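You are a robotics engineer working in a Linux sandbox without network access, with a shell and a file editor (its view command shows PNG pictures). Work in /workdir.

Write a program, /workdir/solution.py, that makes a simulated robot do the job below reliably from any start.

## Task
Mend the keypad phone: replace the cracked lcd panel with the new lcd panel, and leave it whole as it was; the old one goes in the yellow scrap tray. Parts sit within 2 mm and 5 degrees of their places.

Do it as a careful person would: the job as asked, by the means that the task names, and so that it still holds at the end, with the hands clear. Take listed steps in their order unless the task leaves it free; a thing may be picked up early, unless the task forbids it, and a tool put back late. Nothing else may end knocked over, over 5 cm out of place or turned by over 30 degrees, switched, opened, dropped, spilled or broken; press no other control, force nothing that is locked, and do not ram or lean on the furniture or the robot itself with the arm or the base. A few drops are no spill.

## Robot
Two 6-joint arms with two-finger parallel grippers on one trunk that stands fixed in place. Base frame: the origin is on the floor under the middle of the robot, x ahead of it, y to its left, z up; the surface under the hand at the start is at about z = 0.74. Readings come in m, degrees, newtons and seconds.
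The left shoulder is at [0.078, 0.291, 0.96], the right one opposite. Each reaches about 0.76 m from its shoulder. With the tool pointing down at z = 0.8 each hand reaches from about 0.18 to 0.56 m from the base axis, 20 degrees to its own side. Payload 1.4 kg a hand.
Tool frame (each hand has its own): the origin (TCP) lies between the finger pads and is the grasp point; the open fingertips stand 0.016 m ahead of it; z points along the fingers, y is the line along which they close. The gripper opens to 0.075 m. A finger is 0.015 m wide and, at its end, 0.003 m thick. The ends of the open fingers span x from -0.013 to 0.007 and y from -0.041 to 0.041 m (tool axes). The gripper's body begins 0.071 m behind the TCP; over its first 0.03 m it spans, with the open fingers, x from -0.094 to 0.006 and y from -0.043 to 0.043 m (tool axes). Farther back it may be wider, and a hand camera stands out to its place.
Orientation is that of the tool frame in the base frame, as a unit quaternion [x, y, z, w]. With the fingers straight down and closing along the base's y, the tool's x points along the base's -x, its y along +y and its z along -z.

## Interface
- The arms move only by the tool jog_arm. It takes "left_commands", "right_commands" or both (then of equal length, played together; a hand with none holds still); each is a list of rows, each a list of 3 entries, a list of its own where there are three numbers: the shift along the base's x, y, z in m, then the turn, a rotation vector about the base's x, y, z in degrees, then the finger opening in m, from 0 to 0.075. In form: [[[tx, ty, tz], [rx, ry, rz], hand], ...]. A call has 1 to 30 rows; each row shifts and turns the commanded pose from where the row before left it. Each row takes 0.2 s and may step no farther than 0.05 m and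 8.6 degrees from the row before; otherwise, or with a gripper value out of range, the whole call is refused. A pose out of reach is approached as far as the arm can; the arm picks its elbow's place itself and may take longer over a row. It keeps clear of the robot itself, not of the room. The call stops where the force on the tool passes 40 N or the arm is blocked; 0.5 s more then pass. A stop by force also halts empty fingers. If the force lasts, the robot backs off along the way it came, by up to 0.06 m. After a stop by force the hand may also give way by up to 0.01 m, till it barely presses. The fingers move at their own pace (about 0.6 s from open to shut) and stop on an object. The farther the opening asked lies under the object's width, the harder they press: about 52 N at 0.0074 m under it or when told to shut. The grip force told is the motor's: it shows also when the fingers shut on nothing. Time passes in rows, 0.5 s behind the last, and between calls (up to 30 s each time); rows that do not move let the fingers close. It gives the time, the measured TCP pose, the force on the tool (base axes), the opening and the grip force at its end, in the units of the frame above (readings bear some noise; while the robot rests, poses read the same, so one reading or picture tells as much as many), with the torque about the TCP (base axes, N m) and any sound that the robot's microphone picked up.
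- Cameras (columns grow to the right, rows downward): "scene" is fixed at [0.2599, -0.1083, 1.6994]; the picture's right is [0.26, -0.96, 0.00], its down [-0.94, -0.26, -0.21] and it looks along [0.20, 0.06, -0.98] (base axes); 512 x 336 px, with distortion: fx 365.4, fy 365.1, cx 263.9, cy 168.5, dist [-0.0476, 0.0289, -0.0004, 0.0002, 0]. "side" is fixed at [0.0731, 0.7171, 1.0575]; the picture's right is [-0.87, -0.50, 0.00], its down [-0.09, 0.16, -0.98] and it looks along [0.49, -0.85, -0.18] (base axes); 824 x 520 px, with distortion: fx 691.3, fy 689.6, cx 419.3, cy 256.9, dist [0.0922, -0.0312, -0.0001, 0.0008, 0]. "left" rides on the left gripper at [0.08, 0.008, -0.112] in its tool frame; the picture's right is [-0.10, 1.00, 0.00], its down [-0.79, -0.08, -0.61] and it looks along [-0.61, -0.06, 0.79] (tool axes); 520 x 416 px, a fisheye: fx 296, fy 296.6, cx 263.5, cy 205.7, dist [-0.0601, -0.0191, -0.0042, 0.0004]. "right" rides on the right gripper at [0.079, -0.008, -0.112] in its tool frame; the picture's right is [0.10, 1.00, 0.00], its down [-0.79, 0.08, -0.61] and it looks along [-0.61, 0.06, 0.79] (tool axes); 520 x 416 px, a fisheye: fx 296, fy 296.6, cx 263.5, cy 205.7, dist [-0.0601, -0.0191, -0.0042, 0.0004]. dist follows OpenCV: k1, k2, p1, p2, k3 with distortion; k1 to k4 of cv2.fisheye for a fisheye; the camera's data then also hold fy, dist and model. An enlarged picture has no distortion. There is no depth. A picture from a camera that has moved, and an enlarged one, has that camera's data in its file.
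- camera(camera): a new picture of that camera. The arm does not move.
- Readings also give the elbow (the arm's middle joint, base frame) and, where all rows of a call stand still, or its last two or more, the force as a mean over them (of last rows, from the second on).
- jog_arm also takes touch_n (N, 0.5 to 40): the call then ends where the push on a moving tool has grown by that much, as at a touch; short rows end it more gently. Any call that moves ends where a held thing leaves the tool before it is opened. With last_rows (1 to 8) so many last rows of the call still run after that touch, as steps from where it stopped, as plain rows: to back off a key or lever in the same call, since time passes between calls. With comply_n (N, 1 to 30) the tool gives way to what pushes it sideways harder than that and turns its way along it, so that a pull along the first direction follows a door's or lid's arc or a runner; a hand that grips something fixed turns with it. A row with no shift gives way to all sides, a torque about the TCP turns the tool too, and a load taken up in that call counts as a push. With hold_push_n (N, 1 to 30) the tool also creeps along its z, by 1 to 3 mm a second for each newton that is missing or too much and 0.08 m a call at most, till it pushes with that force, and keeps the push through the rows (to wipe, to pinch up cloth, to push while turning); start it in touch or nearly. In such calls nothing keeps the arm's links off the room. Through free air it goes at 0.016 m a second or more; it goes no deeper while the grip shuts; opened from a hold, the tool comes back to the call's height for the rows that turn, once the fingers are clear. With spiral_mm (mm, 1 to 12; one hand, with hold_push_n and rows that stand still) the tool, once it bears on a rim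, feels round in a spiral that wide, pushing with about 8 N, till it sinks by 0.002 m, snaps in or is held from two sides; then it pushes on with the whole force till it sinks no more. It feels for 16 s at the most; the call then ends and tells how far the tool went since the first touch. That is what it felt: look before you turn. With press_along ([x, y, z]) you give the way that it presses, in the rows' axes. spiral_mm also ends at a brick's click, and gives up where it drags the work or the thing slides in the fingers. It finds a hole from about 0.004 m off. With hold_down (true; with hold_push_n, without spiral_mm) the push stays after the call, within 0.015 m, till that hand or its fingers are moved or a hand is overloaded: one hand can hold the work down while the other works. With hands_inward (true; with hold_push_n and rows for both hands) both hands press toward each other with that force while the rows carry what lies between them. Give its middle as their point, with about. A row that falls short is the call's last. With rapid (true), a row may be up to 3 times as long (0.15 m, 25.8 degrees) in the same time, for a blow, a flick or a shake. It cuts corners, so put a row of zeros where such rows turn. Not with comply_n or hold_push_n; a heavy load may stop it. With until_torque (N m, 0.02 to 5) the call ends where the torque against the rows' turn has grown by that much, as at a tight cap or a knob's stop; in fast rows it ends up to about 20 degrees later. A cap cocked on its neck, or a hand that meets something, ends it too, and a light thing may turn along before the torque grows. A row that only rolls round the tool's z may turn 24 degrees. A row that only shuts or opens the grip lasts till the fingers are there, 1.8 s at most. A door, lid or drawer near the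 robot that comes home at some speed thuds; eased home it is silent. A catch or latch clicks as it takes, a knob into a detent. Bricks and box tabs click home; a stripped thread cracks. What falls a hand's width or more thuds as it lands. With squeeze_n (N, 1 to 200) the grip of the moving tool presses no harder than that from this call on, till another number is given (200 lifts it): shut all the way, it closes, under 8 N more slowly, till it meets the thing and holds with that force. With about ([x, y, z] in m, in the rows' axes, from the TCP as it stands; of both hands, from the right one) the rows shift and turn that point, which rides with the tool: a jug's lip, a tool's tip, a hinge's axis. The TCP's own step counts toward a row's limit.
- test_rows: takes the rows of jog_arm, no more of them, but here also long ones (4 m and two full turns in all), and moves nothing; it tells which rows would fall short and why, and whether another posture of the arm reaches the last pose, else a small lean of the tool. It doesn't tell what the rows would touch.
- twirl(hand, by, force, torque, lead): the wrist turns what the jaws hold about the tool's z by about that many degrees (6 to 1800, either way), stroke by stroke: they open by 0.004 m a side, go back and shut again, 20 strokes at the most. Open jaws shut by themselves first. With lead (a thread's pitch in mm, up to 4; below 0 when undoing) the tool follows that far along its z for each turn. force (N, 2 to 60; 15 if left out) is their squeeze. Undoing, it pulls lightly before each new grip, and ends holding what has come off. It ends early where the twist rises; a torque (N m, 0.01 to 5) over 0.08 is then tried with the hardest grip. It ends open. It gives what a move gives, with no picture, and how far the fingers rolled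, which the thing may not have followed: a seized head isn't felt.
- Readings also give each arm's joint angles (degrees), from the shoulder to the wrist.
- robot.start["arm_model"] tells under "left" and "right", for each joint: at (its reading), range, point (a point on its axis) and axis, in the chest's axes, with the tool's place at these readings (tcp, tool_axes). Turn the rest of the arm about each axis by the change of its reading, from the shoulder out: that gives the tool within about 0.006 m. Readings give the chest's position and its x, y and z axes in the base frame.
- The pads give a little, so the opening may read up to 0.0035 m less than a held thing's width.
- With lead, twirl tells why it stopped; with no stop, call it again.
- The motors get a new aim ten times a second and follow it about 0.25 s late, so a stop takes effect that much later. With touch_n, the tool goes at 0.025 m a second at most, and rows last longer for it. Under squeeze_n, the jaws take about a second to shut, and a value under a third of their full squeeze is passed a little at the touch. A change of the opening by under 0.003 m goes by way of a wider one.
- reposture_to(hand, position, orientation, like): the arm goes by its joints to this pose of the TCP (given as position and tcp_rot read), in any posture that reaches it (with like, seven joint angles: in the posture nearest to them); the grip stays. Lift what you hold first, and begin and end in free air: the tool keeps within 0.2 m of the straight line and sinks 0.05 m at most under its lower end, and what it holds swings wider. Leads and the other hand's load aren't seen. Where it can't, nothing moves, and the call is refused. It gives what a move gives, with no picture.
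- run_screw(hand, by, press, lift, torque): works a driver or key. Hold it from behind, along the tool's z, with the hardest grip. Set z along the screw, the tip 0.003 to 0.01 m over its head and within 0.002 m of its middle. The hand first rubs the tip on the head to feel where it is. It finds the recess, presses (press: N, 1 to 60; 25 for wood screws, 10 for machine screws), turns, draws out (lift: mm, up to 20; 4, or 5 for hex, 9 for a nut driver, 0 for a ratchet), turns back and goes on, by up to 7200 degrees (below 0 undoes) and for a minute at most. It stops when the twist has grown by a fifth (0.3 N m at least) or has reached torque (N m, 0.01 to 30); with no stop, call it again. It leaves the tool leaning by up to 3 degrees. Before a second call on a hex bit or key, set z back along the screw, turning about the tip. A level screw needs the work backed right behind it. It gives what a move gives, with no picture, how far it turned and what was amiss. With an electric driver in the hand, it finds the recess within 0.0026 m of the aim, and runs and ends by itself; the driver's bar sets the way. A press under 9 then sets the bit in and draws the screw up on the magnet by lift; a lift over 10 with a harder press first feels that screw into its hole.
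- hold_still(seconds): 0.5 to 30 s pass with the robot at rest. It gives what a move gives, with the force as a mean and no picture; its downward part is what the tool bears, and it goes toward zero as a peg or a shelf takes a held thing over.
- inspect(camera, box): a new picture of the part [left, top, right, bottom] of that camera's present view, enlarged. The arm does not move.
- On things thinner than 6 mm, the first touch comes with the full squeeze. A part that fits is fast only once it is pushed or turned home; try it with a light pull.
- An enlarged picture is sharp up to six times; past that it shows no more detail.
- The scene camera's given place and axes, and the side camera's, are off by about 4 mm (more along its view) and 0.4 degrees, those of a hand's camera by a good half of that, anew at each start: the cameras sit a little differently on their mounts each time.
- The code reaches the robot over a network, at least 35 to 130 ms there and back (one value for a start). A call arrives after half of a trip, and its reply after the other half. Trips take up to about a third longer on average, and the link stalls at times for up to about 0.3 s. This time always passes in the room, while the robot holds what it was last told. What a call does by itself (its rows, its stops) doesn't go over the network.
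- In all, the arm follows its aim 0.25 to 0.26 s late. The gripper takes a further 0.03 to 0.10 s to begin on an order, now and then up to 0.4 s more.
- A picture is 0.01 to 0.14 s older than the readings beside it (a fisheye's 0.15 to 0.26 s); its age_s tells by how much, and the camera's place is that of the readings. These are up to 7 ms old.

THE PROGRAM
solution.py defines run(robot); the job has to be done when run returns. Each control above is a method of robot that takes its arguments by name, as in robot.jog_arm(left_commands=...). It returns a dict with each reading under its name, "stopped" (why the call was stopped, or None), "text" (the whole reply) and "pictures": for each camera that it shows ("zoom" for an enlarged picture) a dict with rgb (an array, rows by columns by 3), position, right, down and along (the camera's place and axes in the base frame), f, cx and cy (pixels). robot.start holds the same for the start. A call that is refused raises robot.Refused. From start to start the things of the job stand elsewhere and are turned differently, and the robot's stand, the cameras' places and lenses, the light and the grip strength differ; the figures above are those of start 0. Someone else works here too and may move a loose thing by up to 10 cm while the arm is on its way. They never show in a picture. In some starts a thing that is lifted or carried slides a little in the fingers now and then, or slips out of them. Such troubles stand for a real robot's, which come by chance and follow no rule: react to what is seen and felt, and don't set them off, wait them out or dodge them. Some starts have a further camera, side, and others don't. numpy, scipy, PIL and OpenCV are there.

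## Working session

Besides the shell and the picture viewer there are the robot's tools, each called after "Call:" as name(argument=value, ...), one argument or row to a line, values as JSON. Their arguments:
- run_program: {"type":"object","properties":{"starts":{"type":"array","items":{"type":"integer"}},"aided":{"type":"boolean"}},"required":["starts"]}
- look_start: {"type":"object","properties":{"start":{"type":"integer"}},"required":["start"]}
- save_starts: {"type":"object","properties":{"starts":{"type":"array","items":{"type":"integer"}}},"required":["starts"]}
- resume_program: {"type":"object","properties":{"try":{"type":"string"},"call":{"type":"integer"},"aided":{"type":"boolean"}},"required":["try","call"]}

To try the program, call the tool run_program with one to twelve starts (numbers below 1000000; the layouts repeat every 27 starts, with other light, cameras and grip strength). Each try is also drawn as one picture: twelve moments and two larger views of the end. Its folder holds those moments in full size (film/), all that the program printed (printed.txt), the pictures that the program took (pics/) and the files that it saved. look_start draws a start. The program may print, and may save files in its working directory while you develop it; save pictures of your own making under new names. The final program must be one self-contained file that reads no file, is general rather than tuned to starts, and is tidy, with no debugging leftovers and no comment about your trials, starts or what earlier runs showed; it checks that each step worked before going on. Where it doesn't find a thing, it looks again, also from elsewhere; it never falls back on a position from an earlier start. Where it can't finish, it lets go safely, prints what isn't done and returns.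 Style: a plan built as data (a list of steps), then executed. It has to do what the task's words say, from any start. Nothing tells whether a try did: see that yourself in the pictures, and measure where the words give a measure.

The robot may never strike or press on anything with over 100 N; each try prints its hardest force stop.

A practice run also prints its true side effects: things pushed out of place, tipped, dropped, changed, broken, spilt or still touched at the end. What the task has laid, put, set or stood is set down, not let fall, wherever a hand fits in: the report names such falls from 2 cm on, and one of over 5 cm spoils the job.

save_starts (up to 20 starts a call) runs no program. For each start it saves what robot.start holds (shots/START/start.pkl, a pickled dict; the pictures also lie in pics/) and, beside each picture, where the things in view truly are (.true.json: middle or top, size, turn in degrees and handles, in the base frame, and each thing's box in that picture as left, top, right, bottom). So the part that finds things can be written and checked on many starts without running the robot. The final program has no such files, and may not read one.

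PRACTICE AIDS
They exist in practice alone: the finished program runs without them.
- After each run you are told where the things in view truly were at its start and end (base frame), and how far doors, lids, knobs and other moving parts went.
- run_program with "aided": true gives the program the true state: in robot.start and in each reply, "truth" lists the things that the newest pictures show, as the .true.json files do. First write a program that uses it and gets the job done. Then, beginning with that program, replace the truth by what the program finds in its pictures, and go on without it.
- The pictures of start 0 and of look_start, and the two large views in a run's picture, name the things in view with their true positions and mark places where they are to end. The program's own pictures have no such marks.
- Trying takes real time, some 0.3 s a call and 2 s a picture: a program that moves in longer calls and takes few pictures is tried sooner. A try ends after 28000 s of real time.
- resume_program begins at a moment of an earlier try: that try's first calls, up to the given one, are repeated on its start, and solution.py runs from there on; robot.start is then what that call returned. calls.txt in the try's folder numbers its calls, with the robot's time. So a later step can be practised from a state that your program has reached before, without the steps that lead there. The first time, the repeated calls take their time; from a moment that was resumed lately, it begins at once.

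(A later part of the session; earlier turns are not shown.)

```bash
cd /workdir; cat > dump.py <<'E'
import json,pickle,glob,sys
for s in range(27):
    d=pickle.load(open(f'shots/{s}/start.pkl','rb'))
    th={}
    for f in glob.glob(f'shots/{s}/pics/*.true.json'):
        for t in json.load(open(f))['things']:
            th[t['name']]=t
    print('==',s,list(d['pictures']),d['left_position'],d['right_position'],d['chest position'], d['pictures']['scene']['position'], d['pictures']['scene']['rgb'].shape, d['pictures']['scene']['f'],d['pictures']['left']['f'],d['pictures']['left']['rgb'].shape)
    for n,t in th.items():
        print('    ',n,t.get('centre',t.get('top')),t['size'],t['yaw'],t.get('foot_top_z'))
E
python3 dump.py
```

```text
== 0 ['scene', 'right', 'left', 'side'] [0.2995, 0.1498, 0.9612] [0.3216, -0.0846, 0.9616] [0.0, 0.0, 0.96] [ 0.2599 -0.1083  1.6994] (336, 512, 3) 365.4 296.0 (416, 520, 3)
     new lcd panel [0.549, -0.059, 0.742] [0.046, 0.035, 0.003] -57.0 [0.74, 0.743]
     front housing [0.53, 0.092, 0.768] [0.114, 0.048, 0.008] -90.0 [0.764, 0.772]
     rear housing [0.53, 0.092, 0.772] [0.114, 0.048, 0.011] -90.0 [0.767, 0.778]
     red back cover [0.53, 0.092, 0.777] [0.114, 0.048, 0.006] -90.0 [0.774, 0.78]
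     scrap tray [0.396, 0.026, 0.744] [0.104, 0.084] 2.0 None
     yellow scrap tray [0.396, 0.026, 0.752] [0.11, 0.09, 0.024] 2.0 [0.74, 0.764]
     purple cell [0.505, -0.383, 0.772] [0.018, 0.018, 0.065] 51.0 [0.74, 0.805]
     blue control board [0.59, -0.308, 0.755] [0.106, 0.043, 0.014] -92.0 [0.748, 0.762]
== 1 ['scene', 'right', 'left', 'side'] [0.3134, 0.1126, 0.9838] [0.2905, -0.1629, 0.9956] [-0.0001, -0.0002, 0.96] [ 0.2218 -0.0272  1.6626] (336, 512, 3) 387.0 296.0 (416, 520, 3)
     new lcd panel [0.468, -0.131, 0.75] [0.046, 0.035, 0.003] -103.0 [0.748, 0.751]
     front housing [0.53, 0.042, 0.768] [0.114, 0.048, 0.008] -90.0 [0.764, 0.772]
     rear housing [0.53, 0.042, 0.772] [0.114, 0.048, 0.011] -90.0 [0.767, 0.778]
     red back cover [0.53, 0.042, 0.777] [0.114, 0.048, 0.006] -90.0 [0.774, 0.78]
     scrap tray [0.592, -0.108, 0.744] [0.104, 0.084] 59.0 None
     purple cell [0.505, -0.433, 0.772] [0.018, 0.018, 0.065] 51.0 [0.74, 0.805]
     yellow scrap tray [0.592, -0.108, 0.752] [0.11, 0.09, 0.024] 59.0 [0.74, 0.764]
     blue control board [0.59, -0.358, 0.755] [0.106, 0.043, 0.014] -92.0 [0.748, 0.762]
== 2 ['scene', 'right', 'left', 'side'] [0.3423, 0.194, 0.9616] [0.2604, -0.0711, 0.9845] [-0.0, -0.0, 0.96] [ 0.2424 -0.1577  1.6579] (336, 512, 3) 364.4 296.0 (416, 520, 3)
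     new lcd panel [0.456, -0.069, 0.742] [0.046, 0.035, 0.003] -82.0 [0.74, 0.745]
     front housing [0.53, 0.142, 0.768] [0.114, 0.048, 0.008] -90.0 [0.764, 0.772]
     rear housing [0.53, 0.142, 0.772] [0.114, 0.048, 0.011] -90.0 [0.767, 0.778]
     red back cover [0.53, 0.142, 0.777] [0.114, 0.048, 0.006] -90.0 [0.774, 0.78]
     scrap tray [0.584, -0.059, 0.744] [0.104, 0.084] -77.0 None
     purple cell [0.505, -0.333, 0.772] [0.018, 0.018, 0.065] 51.0 [0.74, 0.805]
     yellow scrap tray [0.584, -0.059, 0.752] [0.11, 0.09, 0.024] -77.0 [0.74, 0.764]
     blue control board [0.59, -0.258, 0.755] [0.106, 0.043, 0.014] -92.0 [0.748, 0.762]
== 3 ['scene', 'right', 'left', 'side'] [0.2993, 0.1485, 0.9607] [0.2679, -0.0695, 0.9872] [-0.0002, 0.0001, 0.9602] [0.3548 0.2927 1.6289] (336, 512, 3) 429.6 296.0 (416, 520, 3)
     new lcd panel [0.536, -0.062, 0.742] [0.046, 0.035, 0.003] -72.0 [0.74, 0.743]
     front housing [0.53, 0.092, 0.768] [0.114, 0.048, 0.008] -90.0 [0.764, 0.772]
     rear housing [0.53, 0.092, 0.772] [0.114, 0.048, 0.011] -90.0 [0.767, 0.778]
     red back cover [0.53, 0.092, 0.777] [0.114, 0.048, 0.006] -90.0 [0.774, 0.78]
     scrap tray [0.661, -0.038, 0.744] [0.104, 0.084] -92.0 None
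     purple cell [0.455, -0.383, 0.772] [0.018, 0.018, 0.065] -121.0 [0.74, 0.805]
== 4 ['scene', 'right', 'left', 'side'] [0.2907, 0.1642, 0.9823] [0.3044, -0.1316, 0.961] [-0.0, 0.0, 0.96] [0.3516 0.0968 1.6756] (336, 512, 3) 390.1 296.0 (416, 520, 3)
     new lcd panel [0.48, -0.13, 0.742] [0.046, 0.035, 0.003] -124.0 [0.74, 0.743]
     front housing [0.53, 0.092, 0.768] [0.114, 0.048, 0.008] -90.0 [0.764, 0.772]
     rear housing [0.53, 0.092, 0.772] [0.114, 0.048, 0.011] -90.0 [0.767, 0.778]
     red back cover [0.53, 0.092, 0.777] [0.114, 0.048, 0.006] -90.0 [0.774, 0.78]
     scrap tray [0.606, -0.06, 0.744] [0.104, 0.084] -74.0 None
     purple cell [0.505, -0.383, 0.772] [0.018, 0.018, 0.065] 51.0 [0.74, 0.805]
     yellow scrap tray [0.606, -0.06, 0.752] [0.11, 0.09, 0.024] -74.0 [0.74, 0.764]
     blue control board [0.59, -0.308, 0.755] [0.106, 0.043, 0.014] -92.0 [0.748, 0.762]
== 5 ['scene', 'right', 'left', 'side'] [0.2373, 0.4905, 1.0105] [0.3159, -0.1051, 0.9613] [-0.0, -0.0001, 0.9601] [0.2488 0.3937 1.7341] (336, 512, 3) 429.6 296.0 (416, 520, 3)
     new lcd panel [0.448, -0.032, 0.747] [0.046, 0.035, 0.003] -66.0 [0.74, 0.755]
     front housing [0.53, 0.142, 0.768] [0.114, 0.048, 0.008] -90.0 [0.764, 0.772]
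     rear housing [0.53, 0.142, 0.772] [0.114, 0.048, 0.011] -90.0 [0.767, 0.778]
     red back cover [0.53, 0.142, 0.777] [0.114, 0.048, 0.006] -90.0 [0.774, 0.78]
     scrap tray [0.592, -0.082, 0.744] [0.104, 0.084] -121.0 None
     purple cell [0.505, -0.333, 0.772] [0.018, 0.018, 0.065] 51.0 [0.74, 0.805]
     yellow scrap tray [0.592, -0.082, 0.752] [0.11, 0.09, 0.024] -121.0 [0.74, 0.764]
     blue control board [0.59, -0.258, 0.755] [0.106, 0.043, 0.014] -92.0 [0.748, 0.762]
== 6 ['scene', 'right', 'left', 'side'] [0.3412, 0.1964, 0.9614] [0.3114, -0.1118, 0.9613] [0.0, 0.0001, 0.96] [0.2698 0.0245 1.6433] (336, 512, 3) 411.8 296.0 (416, 520, 3)
     new lcd panel [0.605, -0.087, 0.742] [0.046, 0.035, 0.003] -107.0 [0.74, 0.743]
     front housing [0.53, 0.142, 0.768] [0.114, 0.048, 0.008] -90.0 [0.764, 0.772]
     rear housing [0.53, 0.142, 0.772] [0.114, 0.048, 0.011] -90.0 [0.767, 0.778]
     red back cover [0.53, 0.142, 0.777] [0.114, 0.048, 0.006] -90.0 [0.774, 0.78]
     scrap tray [0.641, 0.025, 0.744] [0.104, 0.084] -21.0 None
     purple cell [0.505, -0.333, 0.772] [0.018, 0.018, 0.065] 51.0 [0.74, 0.805]
     blue control board [0.59, -0.258, 0.755] [0.106, 0.043, 0.014] -92.0 [0.748, 0.762]
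     yellow scrap tray [0.641, 0.025, 0.752] [0.11, 0.09, 0.024] -21.0 [0.74, 0.764]
     grey top plate [0.68, -0.258, 0.752] [0.114, 0.052, 0.008] -88.0 [0.748, 0.756]
== 7 ['scene', 'right', 'left', 'side'] [0.3076, 0.1242, 0.9618] [0.3032, -0.137, 0.961] [0.0002, 0.0001, 0.96] [0.272  0.3001 1.6968] (336, 512, 3) 429.6 296.0 (416, 520, 3)
     new lcd panel [0.449, -0.165, 0.742] [0.046, 0.035, 0.003] -117.0 [0.74, 0.745]
     front housing [0.53, 0.042, 0.768] [0.114, 0.048, 0.008] -90.0 [0.764, 0.772]
     rear housing [0.53, 0.042, 0.772] [0.114, 0.048, 0.011] -90.0 [0.767, 0.778]
     red back cover [0.53, 0.042, 0.777] [0.114, 0.048, 0.006] -90.0 [0.774, 0.78]
     scrap tray [0.575, -0.15, 0.744] [0.104, 0.084] -133.0 None
     purple cell [0.505, -0.433, 0.772] [0.018, 0.018, 0.065] 51.0 [0.74, 0.805]
     yellow scrap tray [0.575, -0.15, 0.752] [0.11, 0.09, 0.024] -133.0 [0.74, 0.764]
     blue control board [0.59, -0.358, 0.755] [0.106, 0.043, 0.014] -92.0 [0.748, 0.762]
== 8 ['scene', 'right', 'left', 'side'] [0.3067, 0.1269, 0.9613] [0.3032, -0.138, 0.9615] [0.0, 0.0, 0.9598] [0.3197 0.089  1.7123] (336, 512, 3) 429.6 296.0 (416, 520, 3)
     new lcd panel [0.422, -0.123, 0.742] [0.046, 0.035, 0.003] -74.0 [0.74, 0.743]
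     front housing [0.53, 0.042, 0.768] [0.114, 0.048, 0.008] -90.0 [0.764, 0.772]
     rear housing [0.53, 0.042, 0.772] [0.114, 0.048, 0.011] -90.0 [0.767, 0.778]
     red back cover [0.53, 0.042, 0.777] [0.114, 0.048, 0.006] -90.0 [0.774, 0.78]
     scrap tray [0.602, -0.131, 0.744] [0.104, 0.084] -60.0 None
     purple cell [0.505, -0.433, 0.772] [0.018, 0.018, 0.065] 51.0 [0.74, 0.805]
     yellow scrap tray [0.602, -0.131, 0.752] [0.11, 0.09, 0.024] -60.0 [0.74, 0.764]
     blue control board [0.59, -0.358, 0.755] [0.106, 0.043, 0.014] -92.0 [0.748, 0.762]
== 9 ['scene', 'right', 'left', 'side'] [0.3537, 0.1776, 0.9608] [0.255, -0.0922, 1.0222] [-0.0001, 0.0001, 0.96] [-0.005   0.0646  2.0325] (336, 512, 3) 429.6 296.0 (416, 520, 3)
     new lcd panel [0.455, -0.026, 0.742] [0.046, 0.035, 0.003] -98.0 [0.74, 0.743]
     front housing [0.53, 0.042, 0.768] [0.114, 0.048, 0.008] -90.0 [0.764, 0.772]
     rear housing [0.53, 0.042, 0.772] [0.114, 0.048, 0.011] -90.0 [0.767, 0.778]
     red back cover [0.53, 0.042, 0.777] [0.114, 0.048, 0.006] -90.0 [0.774, 0.78]
     scrap tray [0.337, -0.03, 0.744] [0.104, 0.084] -74.0 None
     yellow scrap tray [0.337, -0.03, 0.752] [0.11, 0.09, 0.024] -74.0 [0.74, 0.764]
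     purple cell [0.455, -0.383, 0.772] [0.018, 0.018, 0.065] -168.0 [0.74, 0.805]
== 10 ['scene', 'right', 'left', 'side'] [0.3148, 0.1037, 0.963] [0.3518, -0.1765, 0.9613] [-0.0001, -0.0001, 0.96] [ 0.3435 -0.0508  1.7157] (336, 512, 3) 262.0 296.0 (416, 520, 3)
     new lcd panel [0.397, -0.042, 0.742] [0.046, 0.035, 0.003] -91.0 [0.74, 0.743]
     front housing [0.53, 0.042, 0.768] [0.114, 0.048, 0.008] -90.0 [0.764, 0.772]
     rear housing [0.53, 0.042, 0.772] [0.114, 0.048, 0.011] -90.0 [0.767, 0.778]
     red back cover [0.53, 0.042, 0.777] [0.114, 0.048, 0.006] -90.0 [0.774, 0.78]
     scrap tray [0.606, -0.113, 0.744] [0.104, 0.084] -152.0 None
     purple cell [0.505, -0.433, 0.772] [0.018, 0.018, 0.065] 51.0 [0.74, 0.805]
     yellow scrap tray [0.606, -0.113, 0.752] [0.11, 0.09, 0.024] -152.0 [0.74, 0.764]
     blue control board [0.59, -0.358, 0.755] [0.106, 0.043, 0.014] -92.0 [0.748, 0.762]
     grey top plate [0.68, -0.358, 0.752] [0.114, 0.052, 0.008] -88.0 [0.748, 0.756]
== 11 ['scene', 'right', 'left', 'side'] [0.3024, 0.1414, 0.9986] [0.2981, -0.146, 0.9973] [-0.0, 0.0, 0.96] [0.0713 0.0757 1.985 ] (336, 512, 3) 429.6 296.0 (416, 520, 3)
     new lcd panel [0.595, -0.139, 0.742] [0.046, 0.035, 0.003] -88.0 [0.74, 0.743]
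     front housing [0.53, 0.042, 0.768] [0.114, 0.048, 0.008] -90.0 [0.764, 0.772]
     rear housing [0.53, 0.042, 0.772] [0.114, 0.048, 0.011] -90.0 [0.767, 0.778]
     red back cover [0.53, 0.042, 0.777] [0.114, 0.048, 0.006] -90.0 [0.774, 0.78]
     scrap tray [0.42, 0.016, 0.744] [0.104, 0.084] -28.0 None
     yellow scrap tray [0.42, 0.016, 0.752] [0.11, 0.09, 0.024] -28.0 [0.74, 0.764]
     purple cell [0.505, -0.433, 0.772] [0.018, 0.018, 0.065] 51.0 [0.74, 0.805]
     blue control board [0.59, -0.358, 0.755] [0.106, 0.043, 0.014] -92.0 [0.748, 0.762]
== 12 ['scene', 'right', 'left', 'side'] [0.3353, 0.2093, 0.9599] [0.2662, -0.0445, 0.962] [-0.0, -0.0001, 0.96] [ 0.2673 -0.1082  1.6861] (336, 512, 3) 411.5 296.0 (416, 520, 3)
     new lcd panel [0.47, -0.089, 0.742] [0.046, 0.035, 0.003] -102.0 [0.74, 0.743]
     front housing [0.53, 0.142, 0.768] [0.114, 0.048, 0.008] -90.0 [0.764, 0.772]
     rear housing [0.53, 0.142, 0.772] [0.114, 0.048, 0.011] -90.0 [0.767, 0.778]
     red back cover [0.53, 0.142, 0.777] [0.114, 0.048, 0.006] -90.0 [0.774, 0.78]
     scrap tray [0.604, -0.053, 0.744] [0.104, 0.084] -97.0 None
     purple cell [0.505, -0.333, 0.772] [0.018, 0.018, 0.065] 51.0 [0.74, 0.805]
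     yellow scrap tray [0.604, -0.053, 0.752] [0.11, 0.09, 0.024] -97.0 [0.74, 0.764]
     blue control board [0.59, -0.258, 0.755] [0.106, 0.043, 0.014] -92.0 [0.748, 0.762]
== 13 ['scene', 'right', 'left', 'side'] [0.3564, 0.2693, 0.9614] [0.2644, -0.0643, 0.9889] [0.0002, 0.0002, 0.9601] [0.2994 0.0814 1.675 ] (336, 512, 3) 409.9 296.0 (416, 520, 3)
     new lcd panel [0.506, -0.023, 0.742] [0.046, 0.035, 0.003] -77.0 [0.74, 0.743]
     front housing [0.53, 0.142, 0.768] [0.114, 0.048, 0.008] -90.0 [0.764, 0.772]
     rear housing [0.53, 0.142, 0.772] [0.114, 0.048, 0.011] -90.0 [0.767, 0.778]
     red back cover [0.53, 0.142, 0.777] [0.114, 0.048, 0.006] -90.0 [0.774, 0.78]
     scrap tray [0.624, -0.035, 0.744] [0.104, 0.084] -63.0 None
     purple cell [0.505, -0.333, 0.772] [0.018, 0.018, 0.065] 51.0 [0.74, 0.805]
     yellow scrap tray [0.624, -0.035, 0.752] [0.11, 0.09, 0.024] -63.0 [0.74, 0.764]
== 14 ['scene', 'right', 'left', 'side'] [0.3049, 0.1327, 1.0008] [0.3087, -0.1275, 0.9859] [0.0, 0.0, 0.96] [0.2001 0.0737 1.6636] (336, 512, 3) 401.5 296.0 (416, 520, 3)
     new lcd panel [0.448, -0.047, 0.742] [0.046, 0.035, 0.003] -57.0 [0.74, 0.743]
     front housing [0.53, 0.042, 0.768] [0.114, 0.048, 0.008] -90.0 [0.764, 0.772]
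     rear housing [0.53, 0.042, 0.772] [0.114, 0.048, 0.011] -90.0 [0.767, 0.778]
     red back cover [0.53, 0.042, 0.777] [0.114, 0.048, 0.006] -90.0 [0.774, 0.78]
     scrap tray [0.575, -0.107, 0.744] [0.104, 0.084] -96.0 None
     purple cell [0.505, -0.433, 0.772] [0.018, 0.018, 0.065] 51.0 [0.74, 0.805]
     yellow scrap tray [0.575, -0.107, 0.752] [0.11, 0.09, 0.024] -96.0 [0.74, 0.764]
     blue control board [0.59, -0.358, 0.755] [0.106, 0.043, 0.014] -92.0 [0.748, 0.762]
== 15 ['scene', 'right', 'left', 'side'] [0.2869, 0.1726, 1.0025] [0.3191, -0.0938, 0.9614] [-0.0, 0.0, 0.9599] [ 0.3529 -0.0479  1.6999] (336, 512, 3) 370.0 296.0 (416, 520, 3)
     new lcd panel [0.442, 0.072, 0.742] [0.046, 0.035, 0.003] -106.0 [0.74, 0.743]
     front housing [0.53, 0.142, 0.768] [0.114, 0.048, 0.008] -90.0 [0.764, 0.772]
     rear housing [0.53, 0.142, 0.772] [0.114, 0.048, 0.011] -90.0 [0.767, 0.778]
     red back cover [0.53, 0.142, 0.777] [0.114, 0.048, 0.006] -90.0 [0.774, 0.78]
     scrap tray [0.646, 0.013, 0.744] [0.104, 0.084] -92.0 None
     purple cell [0.505, -0.333, 0.772] [0.018, 0.018, 0.065] 51.0 [0.74, 0.805]
     blue control board [0.59, -0.258, 0.755] [0.106, 0.043, 0.014] -92.0 [0.748, 0.762]
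     yellow scrap tray [0.646, 0.013, 0.752] [0.11, 0.09, 0.024] -92.0 [0.74, 0.764]
     grey top plate [0.68, -0.258, 0.752] [0.114, 0.052, 0.008] -88.0 [0.748, 0.756]
== 16 ['scene', 'right', 'left', 'side'] [0.3092, 0.1233, 0.9615] [0.2998, -0.1457, 0.9609] [0.0, -0.0002, 0.9601] [0.3231 0.2138 1.7182] (336, 512, 3) 429.6 296.0 (416, 520, 3)
     new lcd panel [0.43, -0.149, 0.742] [0.046, 0.035, 0.003] -105.0 [0.74, 0.743]
     front housing [0.53, 0.042, 0.768] [0.114, 0.048, 0.008] -90.0 [0.764, 0.772]
     rear housing [0.53, 0.042, 0.772] [0.114, 0.048, 0.011] -90.0 [0.767, 0.778]
     red back cover [0.53, 0.042, 0.777] [0.114, 0.048, 0.006] -90.0 [0.774, 0.78]
     scrap tray [0.571, -0.118, 0.744] [0.104, 0.084] -65.0 None
     purple cell [0.505, -0.433, 0.772] [0.018, 0.018, 0.065] 51.0 [0.74, 0.805]
     yellow scrap tray [0.571, -0.118, 0.752] [0.11, 0.09, 0.024] -65.0 [0.74, 0.764]
     blue control board [0.59, -0.358, 0.755] [0.106, 0.043, 0.014] -92.0 [0.748, 0.762]
== 17 ['scene', 'right', 'left', 'side'] [0.3091, 0.1177, 0.9613] [0.3076, -0.1242, 1.0028] [0.0001, 0.0001, 0.9599] [ 0.2153 -0.1034  1.6947] (336, 512, 3) 357.5 296.0 (416, 520, 3)
     new lcd panel [0.437, -0.04, 0.742] [0.046, 0.035, 0.003] -60.0 [0.74, 0.743]
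     front housing [0.53, 0.042, 0.768] [0.114, 0.048, 0.008] -90.0 [0.764, 0.772]
     rear housing [0.53, 0.042, 0.772] [0.114, 0.048, 0.011] -90.0 [0.767, 0.778]
     red back cover [0.53, 0.042, 0.777] [0.114, 0.048, 0.006] -90.0 [0.774, 0.78]
     scrap tray [0.612, -0.168, 0.744] [0.104, 0.084] -79.0 None
     purple cell [0.505, -0.433, 0.772] [0.018, 0.018, 0.065] 51.0 [0.74, 0.805]
     yellow scrap tray [0.612, -0.168, 0.752] [0.11, 0.09, 0.024] -79.0 [0.74, 0.764]
     blue control board [0.59, -0.358, 0.755] [0.106, 0.043, 0.014] -92.0 [0.748, 0.762]
== 18 ['scene', 'right', 'left', 'side'] [0.3008, 0.1425, 0.9613] [0.3146, -0.1116, 0.9608] [0.0, -0.0001, 0.96] [ 0.1214 -0.014   2.0558] (336, 512, 3) 429.6 296.0 (416, 520, 3)
     new lcd panel [0.609, -0.138, 0.742] [0.046, 0.035, 0.003] -80.0 [0.74, 0.743]
     front housing [0.53, 0.042, 0.768] [0.114, 0.048, 0.008] -90.0 [0.764, 0.772]
     rear housing [0.53, 0.042, 0.772] [0.114, 0.048, 0.011] -90.0 [0.767, 0.778]
     red back cover [0.53, 0.042, 0.777] [0.114, 0.048, 0.006] -90.0 [0.774, 0.78]
     scrap tray [0.369, 0.008, 0.744] [0.104, 0.084] 17.0 None
     yellow scrap tray [0.369, 0.008, 0.752] [0.11, 0.09, 0.024] 17.0 [0.74, 0.764]
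     purple cell [0.505, -0.433, 0.772] [0.018, 0.018, 0.065] 51.0 [0.74, 0.805]
     blue control board [0.59, -0.358, 0.755] [0.106, 0.043, 0.014] -92.0 [0.748, 0.762]
== 19 ['scene', 'right', 'left', 'side'] [0.2966, 0.1546, 1.0178] [0.3092, -0.1189, 0.9614] [0.0001, 0.0, 0.96] [0.1608 0.0923 1.6869] (336, 512, 3) 384.8 296.0 (416, 520, 3)
     new lcd panel [0.41, -0.064, 0.742] [0.046, 0.035, 0.003] -101.0 [0.74, 0.743]
     front housing [0.53, 0.042, 0.768] [0.114, 0.048, 0.008] -90.0 [0.764, 0.772]
     rear housing [0.53, 0.042, 0.772] [0.114, 0.048, 0.011] -90.0 [0.767, 0.778]
     red back cover [0.53, 0.042, 0.777] [0.114, 0.048, 0.006] -90.0 [0.774, 0.78]
     scrap tray [0.595, -0.143, 0.744] [0.104, 0.084] -108.0 None
     purple cell [0.505, -0.433, 0.772] [0.018, 0.018, 0.065] 51.0 [0.74, 0.805]
     yellow scrap tray [0.595, -0.143, 0.752] [0.11, 0.09, 0.024] -108.0 [0.74, 0.764]
     blue control board [0.59, -0.358, 0.755] [0.106, 0.043, 0.014] -92.0 [0.748, 0.762]
== 20 ['scene', 'right', 'left', 'side'] [0.3006, 0.1482, 0.9938] [0.3495, -0.183, 0.9609] [-0.0001, 0.0001, 0.96] [0.1244 0.0761 1.6741] (336, 512, 3) 414.1 296.0 (416, 520, 3)
     new lcd panel [0.42, -0.043, 0.742] [0.046, 0.035, 0.003] -91.0 [0.74, 0.743]
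     front housing [0.53, 0.042, 0.768] [0.114, 0.048, 0.008] -90.0 [0.764, 0.772]
     rear housing [0.53, 0.042, 0.772] [0.114, 0.048, 0.011] -90.0 [0.767, 0.778]
     red back cover [0.53, 0.042, 0.777] [0.114, 0.048, 0.006] -90.0 [0.774, 0.78]
     scrap tray [0.575, -0.122, 0.744] [0.104, 0.084] 118.0 None
     purple cell [0.505, -0.433, 0.772] [0.018, 0.018, 0.065] 51.0 [0.74, 0.805]
     yellow scrap tray [0.575, -0.122, 0.752] [0.11, 0.09, 0.024] 118.0 [0.74, 0.764]
     blue control board [0.59, -0.358, 0.755] [0.106, 0.043, 0.014] -92.0 [0.748, 0.762]
     grey top plate [0.68, -0.358, 0.752] [0.114, 0.052, 0.008] -88.0 [0.748, 0.756]
== 21 ['scene', 'right', 'left', 'side'] [0.326, 0.2256, 0.9604] [0.2571, -0.0827, 1.0178] [-0.0, -0.0, 0.96] [0.2853 0.2222 1.7297] (336, 512, 3) 369.4 296.0 (416, 520, 3)
     new lcd panel [0.585, -0.036, 0.742] [0.046, 0.035, 0.003] -111.0 [0.74, 0.743]
     front housing [0.53, 0.092, 0.768] [0.114, 0.048, 0.008] -90.0 [0.764, 0.772]
     rear housing [0.53, 0.092, 0.772] [0.114, 0.048, 0.011] -90.0 [0.767, 0.778]
     red back cover [0.53, 0.092, 0.777] [0.114, 0.048, 0.006] -90.0 [0.774, 0.78]
     scrap tray [0.391, 0.053, 0.744] [0.104, 0.084] 24.0 None
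     yellow scrap tray [0.391, 0.053, 0.752] [0.11, 0.09, 0.024] 24.0 [0.74, 0.764]
     purple cell [0.455, -0.383, 0.772] [0.018, 0.018, 0.065] -121.0 [0.74, 0.805]
== 22 ['scene', 'right', 'left', 'side'] [0.2949, 0.2607, 0.9614] [0.2669, -0.0686, 1.0012] [0.0, -0.0, 0.9602] [0.302  0.1172 1.7246] (336, 512, 3) 303.9 296.0 (416, 520, 3)
     new lcd panel [0.534, -0.025, 0.742] [0.046, 0.035, 0.003] -53.0 [0.74, 0.743]
     front housing [0.53, 0.142, 0.768] [0.114, 0.048, 0.008] -90.0 [0.764, 0.772]
     rear housing [0.53, 0.142, 0.772] [0.114, 0.048, 0.011] -90.0 [0.767, 0.778]
     red back cover [0.53, 0.142, 0.777] [0.114, 0.048, 0.006] -90.0 [0.774, 0.78]
     scrap tray [0.387, 0.174, 0.744] [0.104, 0.084] -116.0 None
     yellow scrap tray [0.387, 0.174, 0.752] [0.11, 0.09, 0.024] -116.0 [0.74, 0.764]
     purple cell [0.505, -0.333, 0.772] [0.018, 0.018, 0.065] 51.0 [0.74, 0.805]
     blue control board [0.59, -0.258, 0.755] [0.106, 0.043, 0.014] -92.0 [0.748, 0.762]
== 23 ['scene', 'right', 'left', 'side'] [0.3397, 0.2022, 0.9604] [0.2682, -0.0597, 0.96] [-0.0001, -0.0001, 0.9599] [0.1596 0.0943 1.7186] (336, 512, 3) 344.9 296.0 (416, 520, 3)
     new lcd panel [0.391, 0.053, 0.742] [0.046, 0.035, 0.003] -107.0 [0.74, 0.743]
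     front housing [0.53, 0.143, 0.768] [0.114, 0.048, 0.008] -90.0 [0.764, 0.772]
     rear housing [0.53, 0.143, 0.772] [0.114, 0.048, 0.011] -90.0 [0.767, 0.778]
     red back cover [0.53, 0.143, 0.777] [0.114, 0.048, 0.006] -90.0 [0.774, 0.78]
     scrap tray [0.582, -0.082, 0.744] [0.104, 0.084] -71.0 None
     purple cell [0.505, -0.333, 0.772] [0.018, 0.018, 0.065] 51.0 [0.74, 0.805]
     yellow scrap tray [0.582, -0.082, 0.752] [0.11, 0.09, 0.024] -71.0 [0.74, 0.764]
     blue control board [0.59, -0.257, 0.755] [0.106, 0.043, 0.014] -92.0 [0.748, 0.762]
== 24 ['scene', 'right', 'left', 'side'] [0.3144, 0.1115, 0.9613] [0.2996, -0.1452, 0.9612] [0.0, -0.0, 0.9601] [ 0.319  -0.1169  1.7157] (336, 512, 3) 345.6 296.0 (416, 520, 3)
     new lcd panel [0.441, -0.026, 0.742] [0.046, 0.035, 0.003] -120.0 [0.74, 0.743]
     front housing [0.53, 0.042, 0.768] [0.114, 0.048, 0.008] -90.0 [0.764, 0.772]
     rear housing [0.53, 0.042, 0.772] [0.114, 0.048, 0.011] -90.0 [0.767, 0.778]
     red back cover [0.53, 0.042, 0.777] [0.114, 0.048, 0.006] -90.0 [0.774, 0.78]
     scrap tray [0.606, -0.141, 0.744] [0.104, 0.084] -113.0 None
     purple cell [0.505, -0.433, 0.772] [0.018, 0.018, 0.065] 51.0 [0.74, 0.805]
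     yellow scrap tray [0.606, -0.141, 0.752] [0.11, 0.09, 0.024] -113.0 [0.74, 0.764]
     blue control board [0.59, -0.358, 0.755] [0.106, 0.043, 0.014] -92.0 [0.748, 0.762]
== 25 ['scene', 'right', 'left', 'side'] [0.2548, 0.1074, 1.0172] [0.3515, -0.1782, 0.9611] [0.0001, 0.0001, 0.9597] [0.3141 0.0155 1.7019] (336, 512, 3) 321.9 296.0 (416, 520, 3)
     new lcd panel [0.437, -0.108, 0.742] [0.046, 0.035, 0.003] -123.0 [0.74, 0.743]
     front housing [0.53, 0.042, 0.768] [0.114, 0.048, 0.008] -90.0 [0.764, 0.772]
     rear housing [0.53, 0.042, 0.772] [0.114, 0.048, 0.011] -90.0 [0.767, 0.778]
     red back cover [0.53, 0.042, 0.777] [0.114, 0.048, 0.006] -90.0 [0.774, 0.78]
     scrap tray [0.583, -0.141, 0.744] [0.104, 0.084] -76.0 None
     purple cell [0.505, -0.433, 0.772] [0.018, 0.018, 0.065] 51.0 [0.74, 0.805]
     yellow scrap tray [0.583, -0.141, 0.752] [0.11, 0.09, 0.024] -76.0 [0.74, 0.764]
     blue control board [0.59, -0.358, 0.755] [0.106, 0.043, 0.014] -92.0 [0.748, 0.762]
     grey top plate [0.68, -0.358, 0.752] [0.114, 0.052, 0.008] -88.0 [0.748, 0.756]
== 26 ['scene', 'right', 'left', 'side'] [0.3009, 0.145, 0.9609] [0.3114, -0.1123, 0.9614] [-0.0001, 0.0001, 0.9602] [ 0.3019 -0.084   1.692 ] (336, 512, 3) 421.6 296.0 (416, 520, 3)
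     new lcd panel [0.503, -0.207, 0.742] [0.046, 0.035, 0.003] -66.0 [0.74, 0.743]
     front housing [0.53, 0.042, 0.768] [0.114, 0.048, 0.008] -90.0 [0.764, 0.772]
     rear housing [0.53, 0.042, 0.772] [0.114, 0.048, 0.011] -90.0 [0.767, 0.778]
     red back cover [0.53, 0.042, 0.777] [0.114, 0.048, 0.006] -90.0 [0.774, 0.78]
     scrap tray [0.614, -0.092, 0.744] [0.104, 0.084] -94.0 None
     purple cell [0.505, -0.433, 0.772] [0.018, 0.018, 0.065] 51.0 [0.74, 0.805]
     yellow scrap tray [0.614, -0.092, 0.752] [0.11, 0.09, 0.024] -94.0 [0.74, 0.764]
     blue control board [0.59, -0.358, 0.755] [0.106, 0.043, 0.014] -92.0 [0.748, 0.762]
```

```bash
cd /workdir; cat > solution.py <<'E'
import numpy as np
from PIL import Image
def run(robot):
    def z(cam, box, name):
        r = robot.inspect(camera=cam, box=box)
        p = r['pictures']['zoom']
        print(name, {k:(v if k!='rgb' else v.shape) for k,v in p.items()})
        Image.fromarray(p['rgb']).save(name+'.png')
    z('side',[90,160,370,400],'z_card')
    z('side',[105,190,225,280],'z_card1')
    z('side',[195,170,320,260],'z_card2')
    z('side',[150,250,290,345],'z_card3')
    z('side',[230,230,360,340],'z_card4')
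    z('side',[270,345,420,440],'z_phone')
    z('scene',[185,0,370,105],'z_scard')
    z('scene',[180,100,300,190],'z_sphone')
    z('right',[230,160,330,250],'z_lcd')
    z('left',[190,200,300,280],'z_lphone')
    print(robot.start.get('truth'))
E
```

```text
(no output)
```

Call:
run_program(
  starts=[0],
  aided=true,
)

```text
start 0: the program ran to its end; ended at 2 s after 10 calls; force stops 0; side effects: none; picture: runs/003_start0/film.png
truly, at the start (base frame, m): new lcd panel middle [0.549, -0.059, 0.742], turned -57.0 degrees; front housing middle [0.53, 0.092, 0.768], turned -90.0 degrees; rear housing middle [0.53, 0.092, 0.772], turned -90.0 degrees; red back cover middle [0.53, 0.092, 0.777], turned -90.0 degrees; scrap tray top [0.396, 0.026, 0.744], turned 2.0 degrees; yellow scrap tray middle [0.396, 0.026, 0.752], turned 2.0 degrees; purple cell middle [0.455, -0.233, 0.772], turned 98.0 degrees; purple cell middle [0.505, -0.233, 0.772], turned -90.0 degrees; purple cell middle [0.455, -0.283, 0.772], turned 145.0 degrees; purple cell middle [0.505, -0.283, 0.772], turned -43.0 degrees; purple cell middle [0.455, -0.333, 0.772], turned -168.0 degrees; purple cell middle [0.505, -0.333, 0.772], turned 4.0 degrees; purple cell middle [0.455, -0.383, 0.772], turned -121.0 degrees; purple cell middle [0.505, -0.383, 0.772], turned 51.0 degrees; blue control board middle [0.59, -0.308, 0.755], turned -92.0 degrees
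truly, at the end (base frame, m): new lcd panel middle [0.549, -0.059, 0.742], turned -57.0 degrees; front housing middle [0.53, 0.092, 0.768], turned -90.0 degrees; rear housing middle [0.53, 0.092, 0.772], turned -90.0 degrees; red back cover middle [0.53, 0.092, 0.777], turned -90.0 degrees; scrap tray top [0.396, 0.026, 0.744], turned 2.0 degrees; yellow scrap tray middle [0.396, 0.026, 0.752], turned 2.0 degrees; purple cell middle [0.455, -0.233, 0.772], turned 98.0 degrees; purple cell middle [0.505, -0.233, 0.772], turned -90.0 degrees; purple cell middle [0.455, -0.283, 0.772], turned 145.0 degrees; purple cell middle [0.505, -0.283, 0.772], turned -43.0 degrees; purple cell middle [0.455, -0.333, 0.772], turned -168.0 degrees; purple cell middle [0.505, -0.333, 0.772], turned 4.0 degrees; purple cell middle [0.455, -0.383, 0.772], turned -121.0 degrees; purple cell middle [0.505, -0.383, 0.772], turned 51.0 degrees; blue control board middle [0.59, -0.308, 0.755], turned -92.0 degrees
along': array([ 0.6116,  0.0695, -0.7882]), 'f': 1501.4, 'cx': 172.2, 'cy': 263.7, 'age_s': 0.226, 'rgb': (520, 520, 3)}
z_lphone {'position': array([0.2197, 0.1584, 1.0727]), 'right': array([0.1104, 0.9939, 0.0029]), 'down': array([ 0.7794, -0.0884,  0.6202]), 'along': array([ 0.6167, -0.0662, -0.7844]), 'f': 1338.3, 'cx': 349.6, 'cy': 96.6, 'age_s': 0.216, 'rgb': (520, 520, 3)}
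[{'name': 'new lcd panel', 'centre': [0.549, -0.059, 0.742], 'size': [0.046, 0.035, 0.003], 'yaw': -57.0, 'tilt': 0, 'foot_top_z': [0.74, 0.743]}, {'name': 'front housing', 'centre': [0.53, 0.092, 0.768], 'size': [0.114, 0.048, 0.008], 'yaw': -90.0, 'tilt': 0, 'foot_top_z': [0.764, 0.772]}, {'name': 'rear housing', 'centre': [0.53, 0.092, 0.772], 'size': [0.114, 0.048, 0.011], 'yaw': -90.0, 'tilt': 0, 'foot_top_z': [0.767, 0.778]}, {'name': 'red back cover', 'centre': [0.53, 0.092, 0.777], 'size': [0.114, 0.048, 0.006], 'yaw': -90.0, 'tilt': 0, 'foot_top_z': [0.774, 0.78]}, {'name': 'scrap tray', 'top': [0.396, 0.026, 0.744], 'size': [0.104, 0.084], 'yaw': 2.0}, {'name': 'yellow scrap tray', 'centre': [0.396, 0.026, 0.752], 'size': [0.11, 0.09, 0.024], 'yaw': 2.0, 'tilt': 0, 'foot_top_z': [0.74, 0.764]}, {'name': 'purple cell', 'centre': [0.455, -0.233, 0.772], 'size': [0.018, 0.018, 0.065], 'yaw': 98.0, 'tilt': 0, 'foot_top_z': [0.74, 0.805]}, {'name': 'purple cell', 'centre': [0.505, -0.233, 0.772], 'size': [0.018, 0.018, 0.065], 'yaw': -90.0, 'tilt': 0, 'foot_top_z': [0.74, 0.805]}, {'name': 'purple cell', 'centre': [0.455, -0.283, 0.772], 'size': [0.018, 0.018, 0.065], 'yaw': 145.0, 'tilt': 0, 'foot_top_z': [0.74, 0.805]}, {'name': 'purple cell', 'centre': [0.505, -0.283, 0.772], 'size': [0.018, 0.018, 0.065], 'yaw': -43.0, 'tilt': 0, 'foot_top_z': [0.74, 0.805]}, {'name': 'purple cell', 'centre': [0.455, -0.333, 0.772], 'size': [0.018, 0.018, 0.065], 'yaw': -168.0, 'tilt': 0, 'foot_top_z': [0.74, 0.805]}, {'name': 'purple cell', 'centre': [0.505, -0.333, 0.772], 'size': [0.018, 0.018, 0.065], 'yaw': 4.0, 'tilt': 0, 'foot_top_z': [0.74, 0.805]}, {'name': 'purple cell', 'centre': [0.455, -0.383, 0.772], 'size': [0.018, 0.018, 0.065], 'yaw': -121.0, 'tilt': 0, 'foot_top_z':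 [0.74, 0.805]}, {'name': 'purple cell', 'centre': [0.505, -0.383, 0.772], 'size': [0.018, 0.018, 0.065], 'yaw': 51.0, 'tilt': 0, 'foot_top_z': [0.74, 0.805]}, {'name': 'blue control board', 'centre': [0.59, -0.308, 0.755], 'size': [0.106, 0.043, 0.014], 'yaw': -92.0, 'tilt': 0, 'foot_top_z': [0.748, 0.762]}]
```

```bash
cd /workdir; ls -R runs/003_start0; cat runs/003_start0/calls.txt; cat runs/003_start0/printed.txt | cut -c1-400
```

```text
runs/003_start0:
calls.txt
film
film.png
pics
printed.txt
solution.py
z_card.png
z_card1.png
z_card2.png
z_card3.png
z_card4.png
z_lcd.png
z_lphone.png
z_phone.png
z_scard.png
z_sphone.png

runs/003_start0/film:
00_0s.png
01_0s.png
02_0s.png
03_0s.png
04_0s.png
05_0s.png
06_2s.png
07_2s.png
08_2s.png
09_2s.png
10_2s.png
11_2s.png

runs/003_start0/pics:
000_left.json
000_left.png
000_right.json
000_right.png
000_scene.json
000_scene.png
000_side.json
000_side.png
001_zoom.json
001_zoom.png
002_zoom.json
002_zoom.png
003_zoom.json
003_zoom.png
004_zoom.json
004_zoom.png
005_zoom.json
005_zoom.png
006_zoom.json
006_zoom.png
007_zoom.json
007_zoom.png
008_zoom.json
008_zoom.png
009_zoom.json
009_zoom.png
010_zoom.json
010_zoom.png
1 0.1 s inspect
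2 0.4 s inspect
3 0.6 s inspect
4 0.9 s inspect
5 1.2 s inspect
6 1.5 s inspect
7 1.8 s inspect
8 1.9 s inspect
9 2.1 s inspect
10 2.3 s inspect
z_card {'position': array([0.0731, 0.7171, 1.0575]), 'right': array([-0.8688, -0.4952,  0.    ]), 'down': array([-0.0896,  0.1571, -0.9835]), 'along': array([ 0.4871, -0.8544, -0.1809]), 'f': 1491.6, 'cx': 813.9, 'cy': 209.0, 'age_s': 0.097, 'rgb': (517, 824, 3)}
z_card1 {'position': array([0.0731, 0.7171, 1.0575]), 'right': array([-0.8688, -0.4952,  0.    ]), 'down': array([-0.0896,  0.1571, -0.9835]), 'along': array([ 0.4871, -0.8544, -0.1809]), 'f': 3993.4, 'cx': 1862.4, 'cy': 384.4, 'age_s': 0.101, 'rgb': (517, 824, 3)}
z_card2 {'position': array([0.0731, 0.7171, 1.0575]), 'right': array([-0.8688, -0.4952,  0.    ]), 'down': array([-0.0896,  0.1571, -0.9835]), 'along': array([ 0.4871, -0.8544, -0.1809]), 'f': 3979.0, 'cx': 1337.0, 'cy': 499.6, 'age_s': 0.05, 'rgb': (517, 824, 3)}
z_card3 {'position': array([0.0731, 0.7171, 1.0575]), 'right': array([-0.8688, -0.4952,  0.    ]), 'down': array([-0.0896,  0.1571, -0.9835]), 'along': array([ 0.4871, -0.8544, -0.1809]), 'f': 3772.3, 'cx': 1489.0, 'cy': 37.3, 'age_s': 0.094, 'rgb': (517, 824, 3)}
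z_card4 {'position': array([0.0731, 0.7171, 1.0575]), 'right': array([-0.8688, -0.4952,  0.    ]), 'down': array([-0.0896,  0.1571, -0.9835]), 'along': array([ 0.4871, -0.8544, -0.1809]), 'f': 3246.8, 'cx': 992.6, 'cy': 126.6, 'age_s': 0.109, 'rgb': (517, 824, 3)}
z_phone {'position': array([0.0731, 0.7171, 1.0575]), 'right': array([-0.8688, -0.4952,  0.    ]), 'down': array([-0.0896,  0.1571, -0.9835]), 'along': array([ 0.4871, -0.8544, -0.1809]), 'f': 3781.9, 'cx': 816.2, 'cy': -480.8, 'age_s': 0.113, 'rgb': (517, 824, 3)}
z_scard {'position': array([ 0.2599, -0.1083,  1.6994]), 'right': array([ 0.2642, -0.9645,  0.    ]), 'down': array([-0.9432, -0.2583, -0.2091]), 'along': array([ 0.2016,  0.0552, -0.9779]), 'f': 1000.2, 'cx': 218.2, 'cy': 479.4, 'age_s': 0.11, 'rgb': (333, 512, 3)}
z_sphone {'position': array([ 0.2599, -0.1083,  1.6994]), 'right': array([ 0.2642, -0.9645,  0.    ]), 'down': array([-0.9432, -0.2583, -0.2091]), 'along': array([ 0.2016,  0.0552, -0.9779]), 'f': 1345.8, 'cx': 344.5, 'cy': 253.3, 'age_s': 0.051, 'rgb': (333, 512, 3)}
z_lcd {'position': array([ 0.2411, -0.0925,  1.0741]), 'right': array([-1.120e-01,  9.937e-01,  7.000e-04]), 'down': array([0.7832, 0.0879, 0.6155]), 'along': array([ 0.6116,  0.0695, -0.7882]), 'f': 1501.4, 'cx': 172.2, 'cy': 263.7, 'age_s': 0.226, 'rgb': (520, 520, 3)}
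z_lphone {'position': array([0.2197, 0.1584, 1.0727]), 'right': array([0.1104, 0.9939, 0.0029]), 'down': array([ 0.7794, -0.0884,  0.6202]), 'along': array([ 0.6167, -0.0662, -0.7844]), 'f': 1338.3, 'cx': 349.6, 'cy': 96.6, 'age_s': 0.216, 'rgb': (520, 520, 3)}
[{'name': 'new lcd panel', 'centre': [0.549, -0.059, 0.742], 'size': [0.046, 0.035, 0.003], 'yaw': -57.0, 'tilt': 0, 'foot_top_z': [0.74, 0.743]}, {'name': 'front housing', 'centre': [0.53, 0.092, 0.768], 'size': [0.114, 0.048, 0.008], 'yaw': -90.0, 'tilt': 0, 'foot_top_z': [0.764, 0.772]}, {'name': 'rear housing', 'centre': [0.53, 0.092, 0.772], 'size': [0.114, 0.048, 0.011], 'yaw': -90.0, 'tilt'
```

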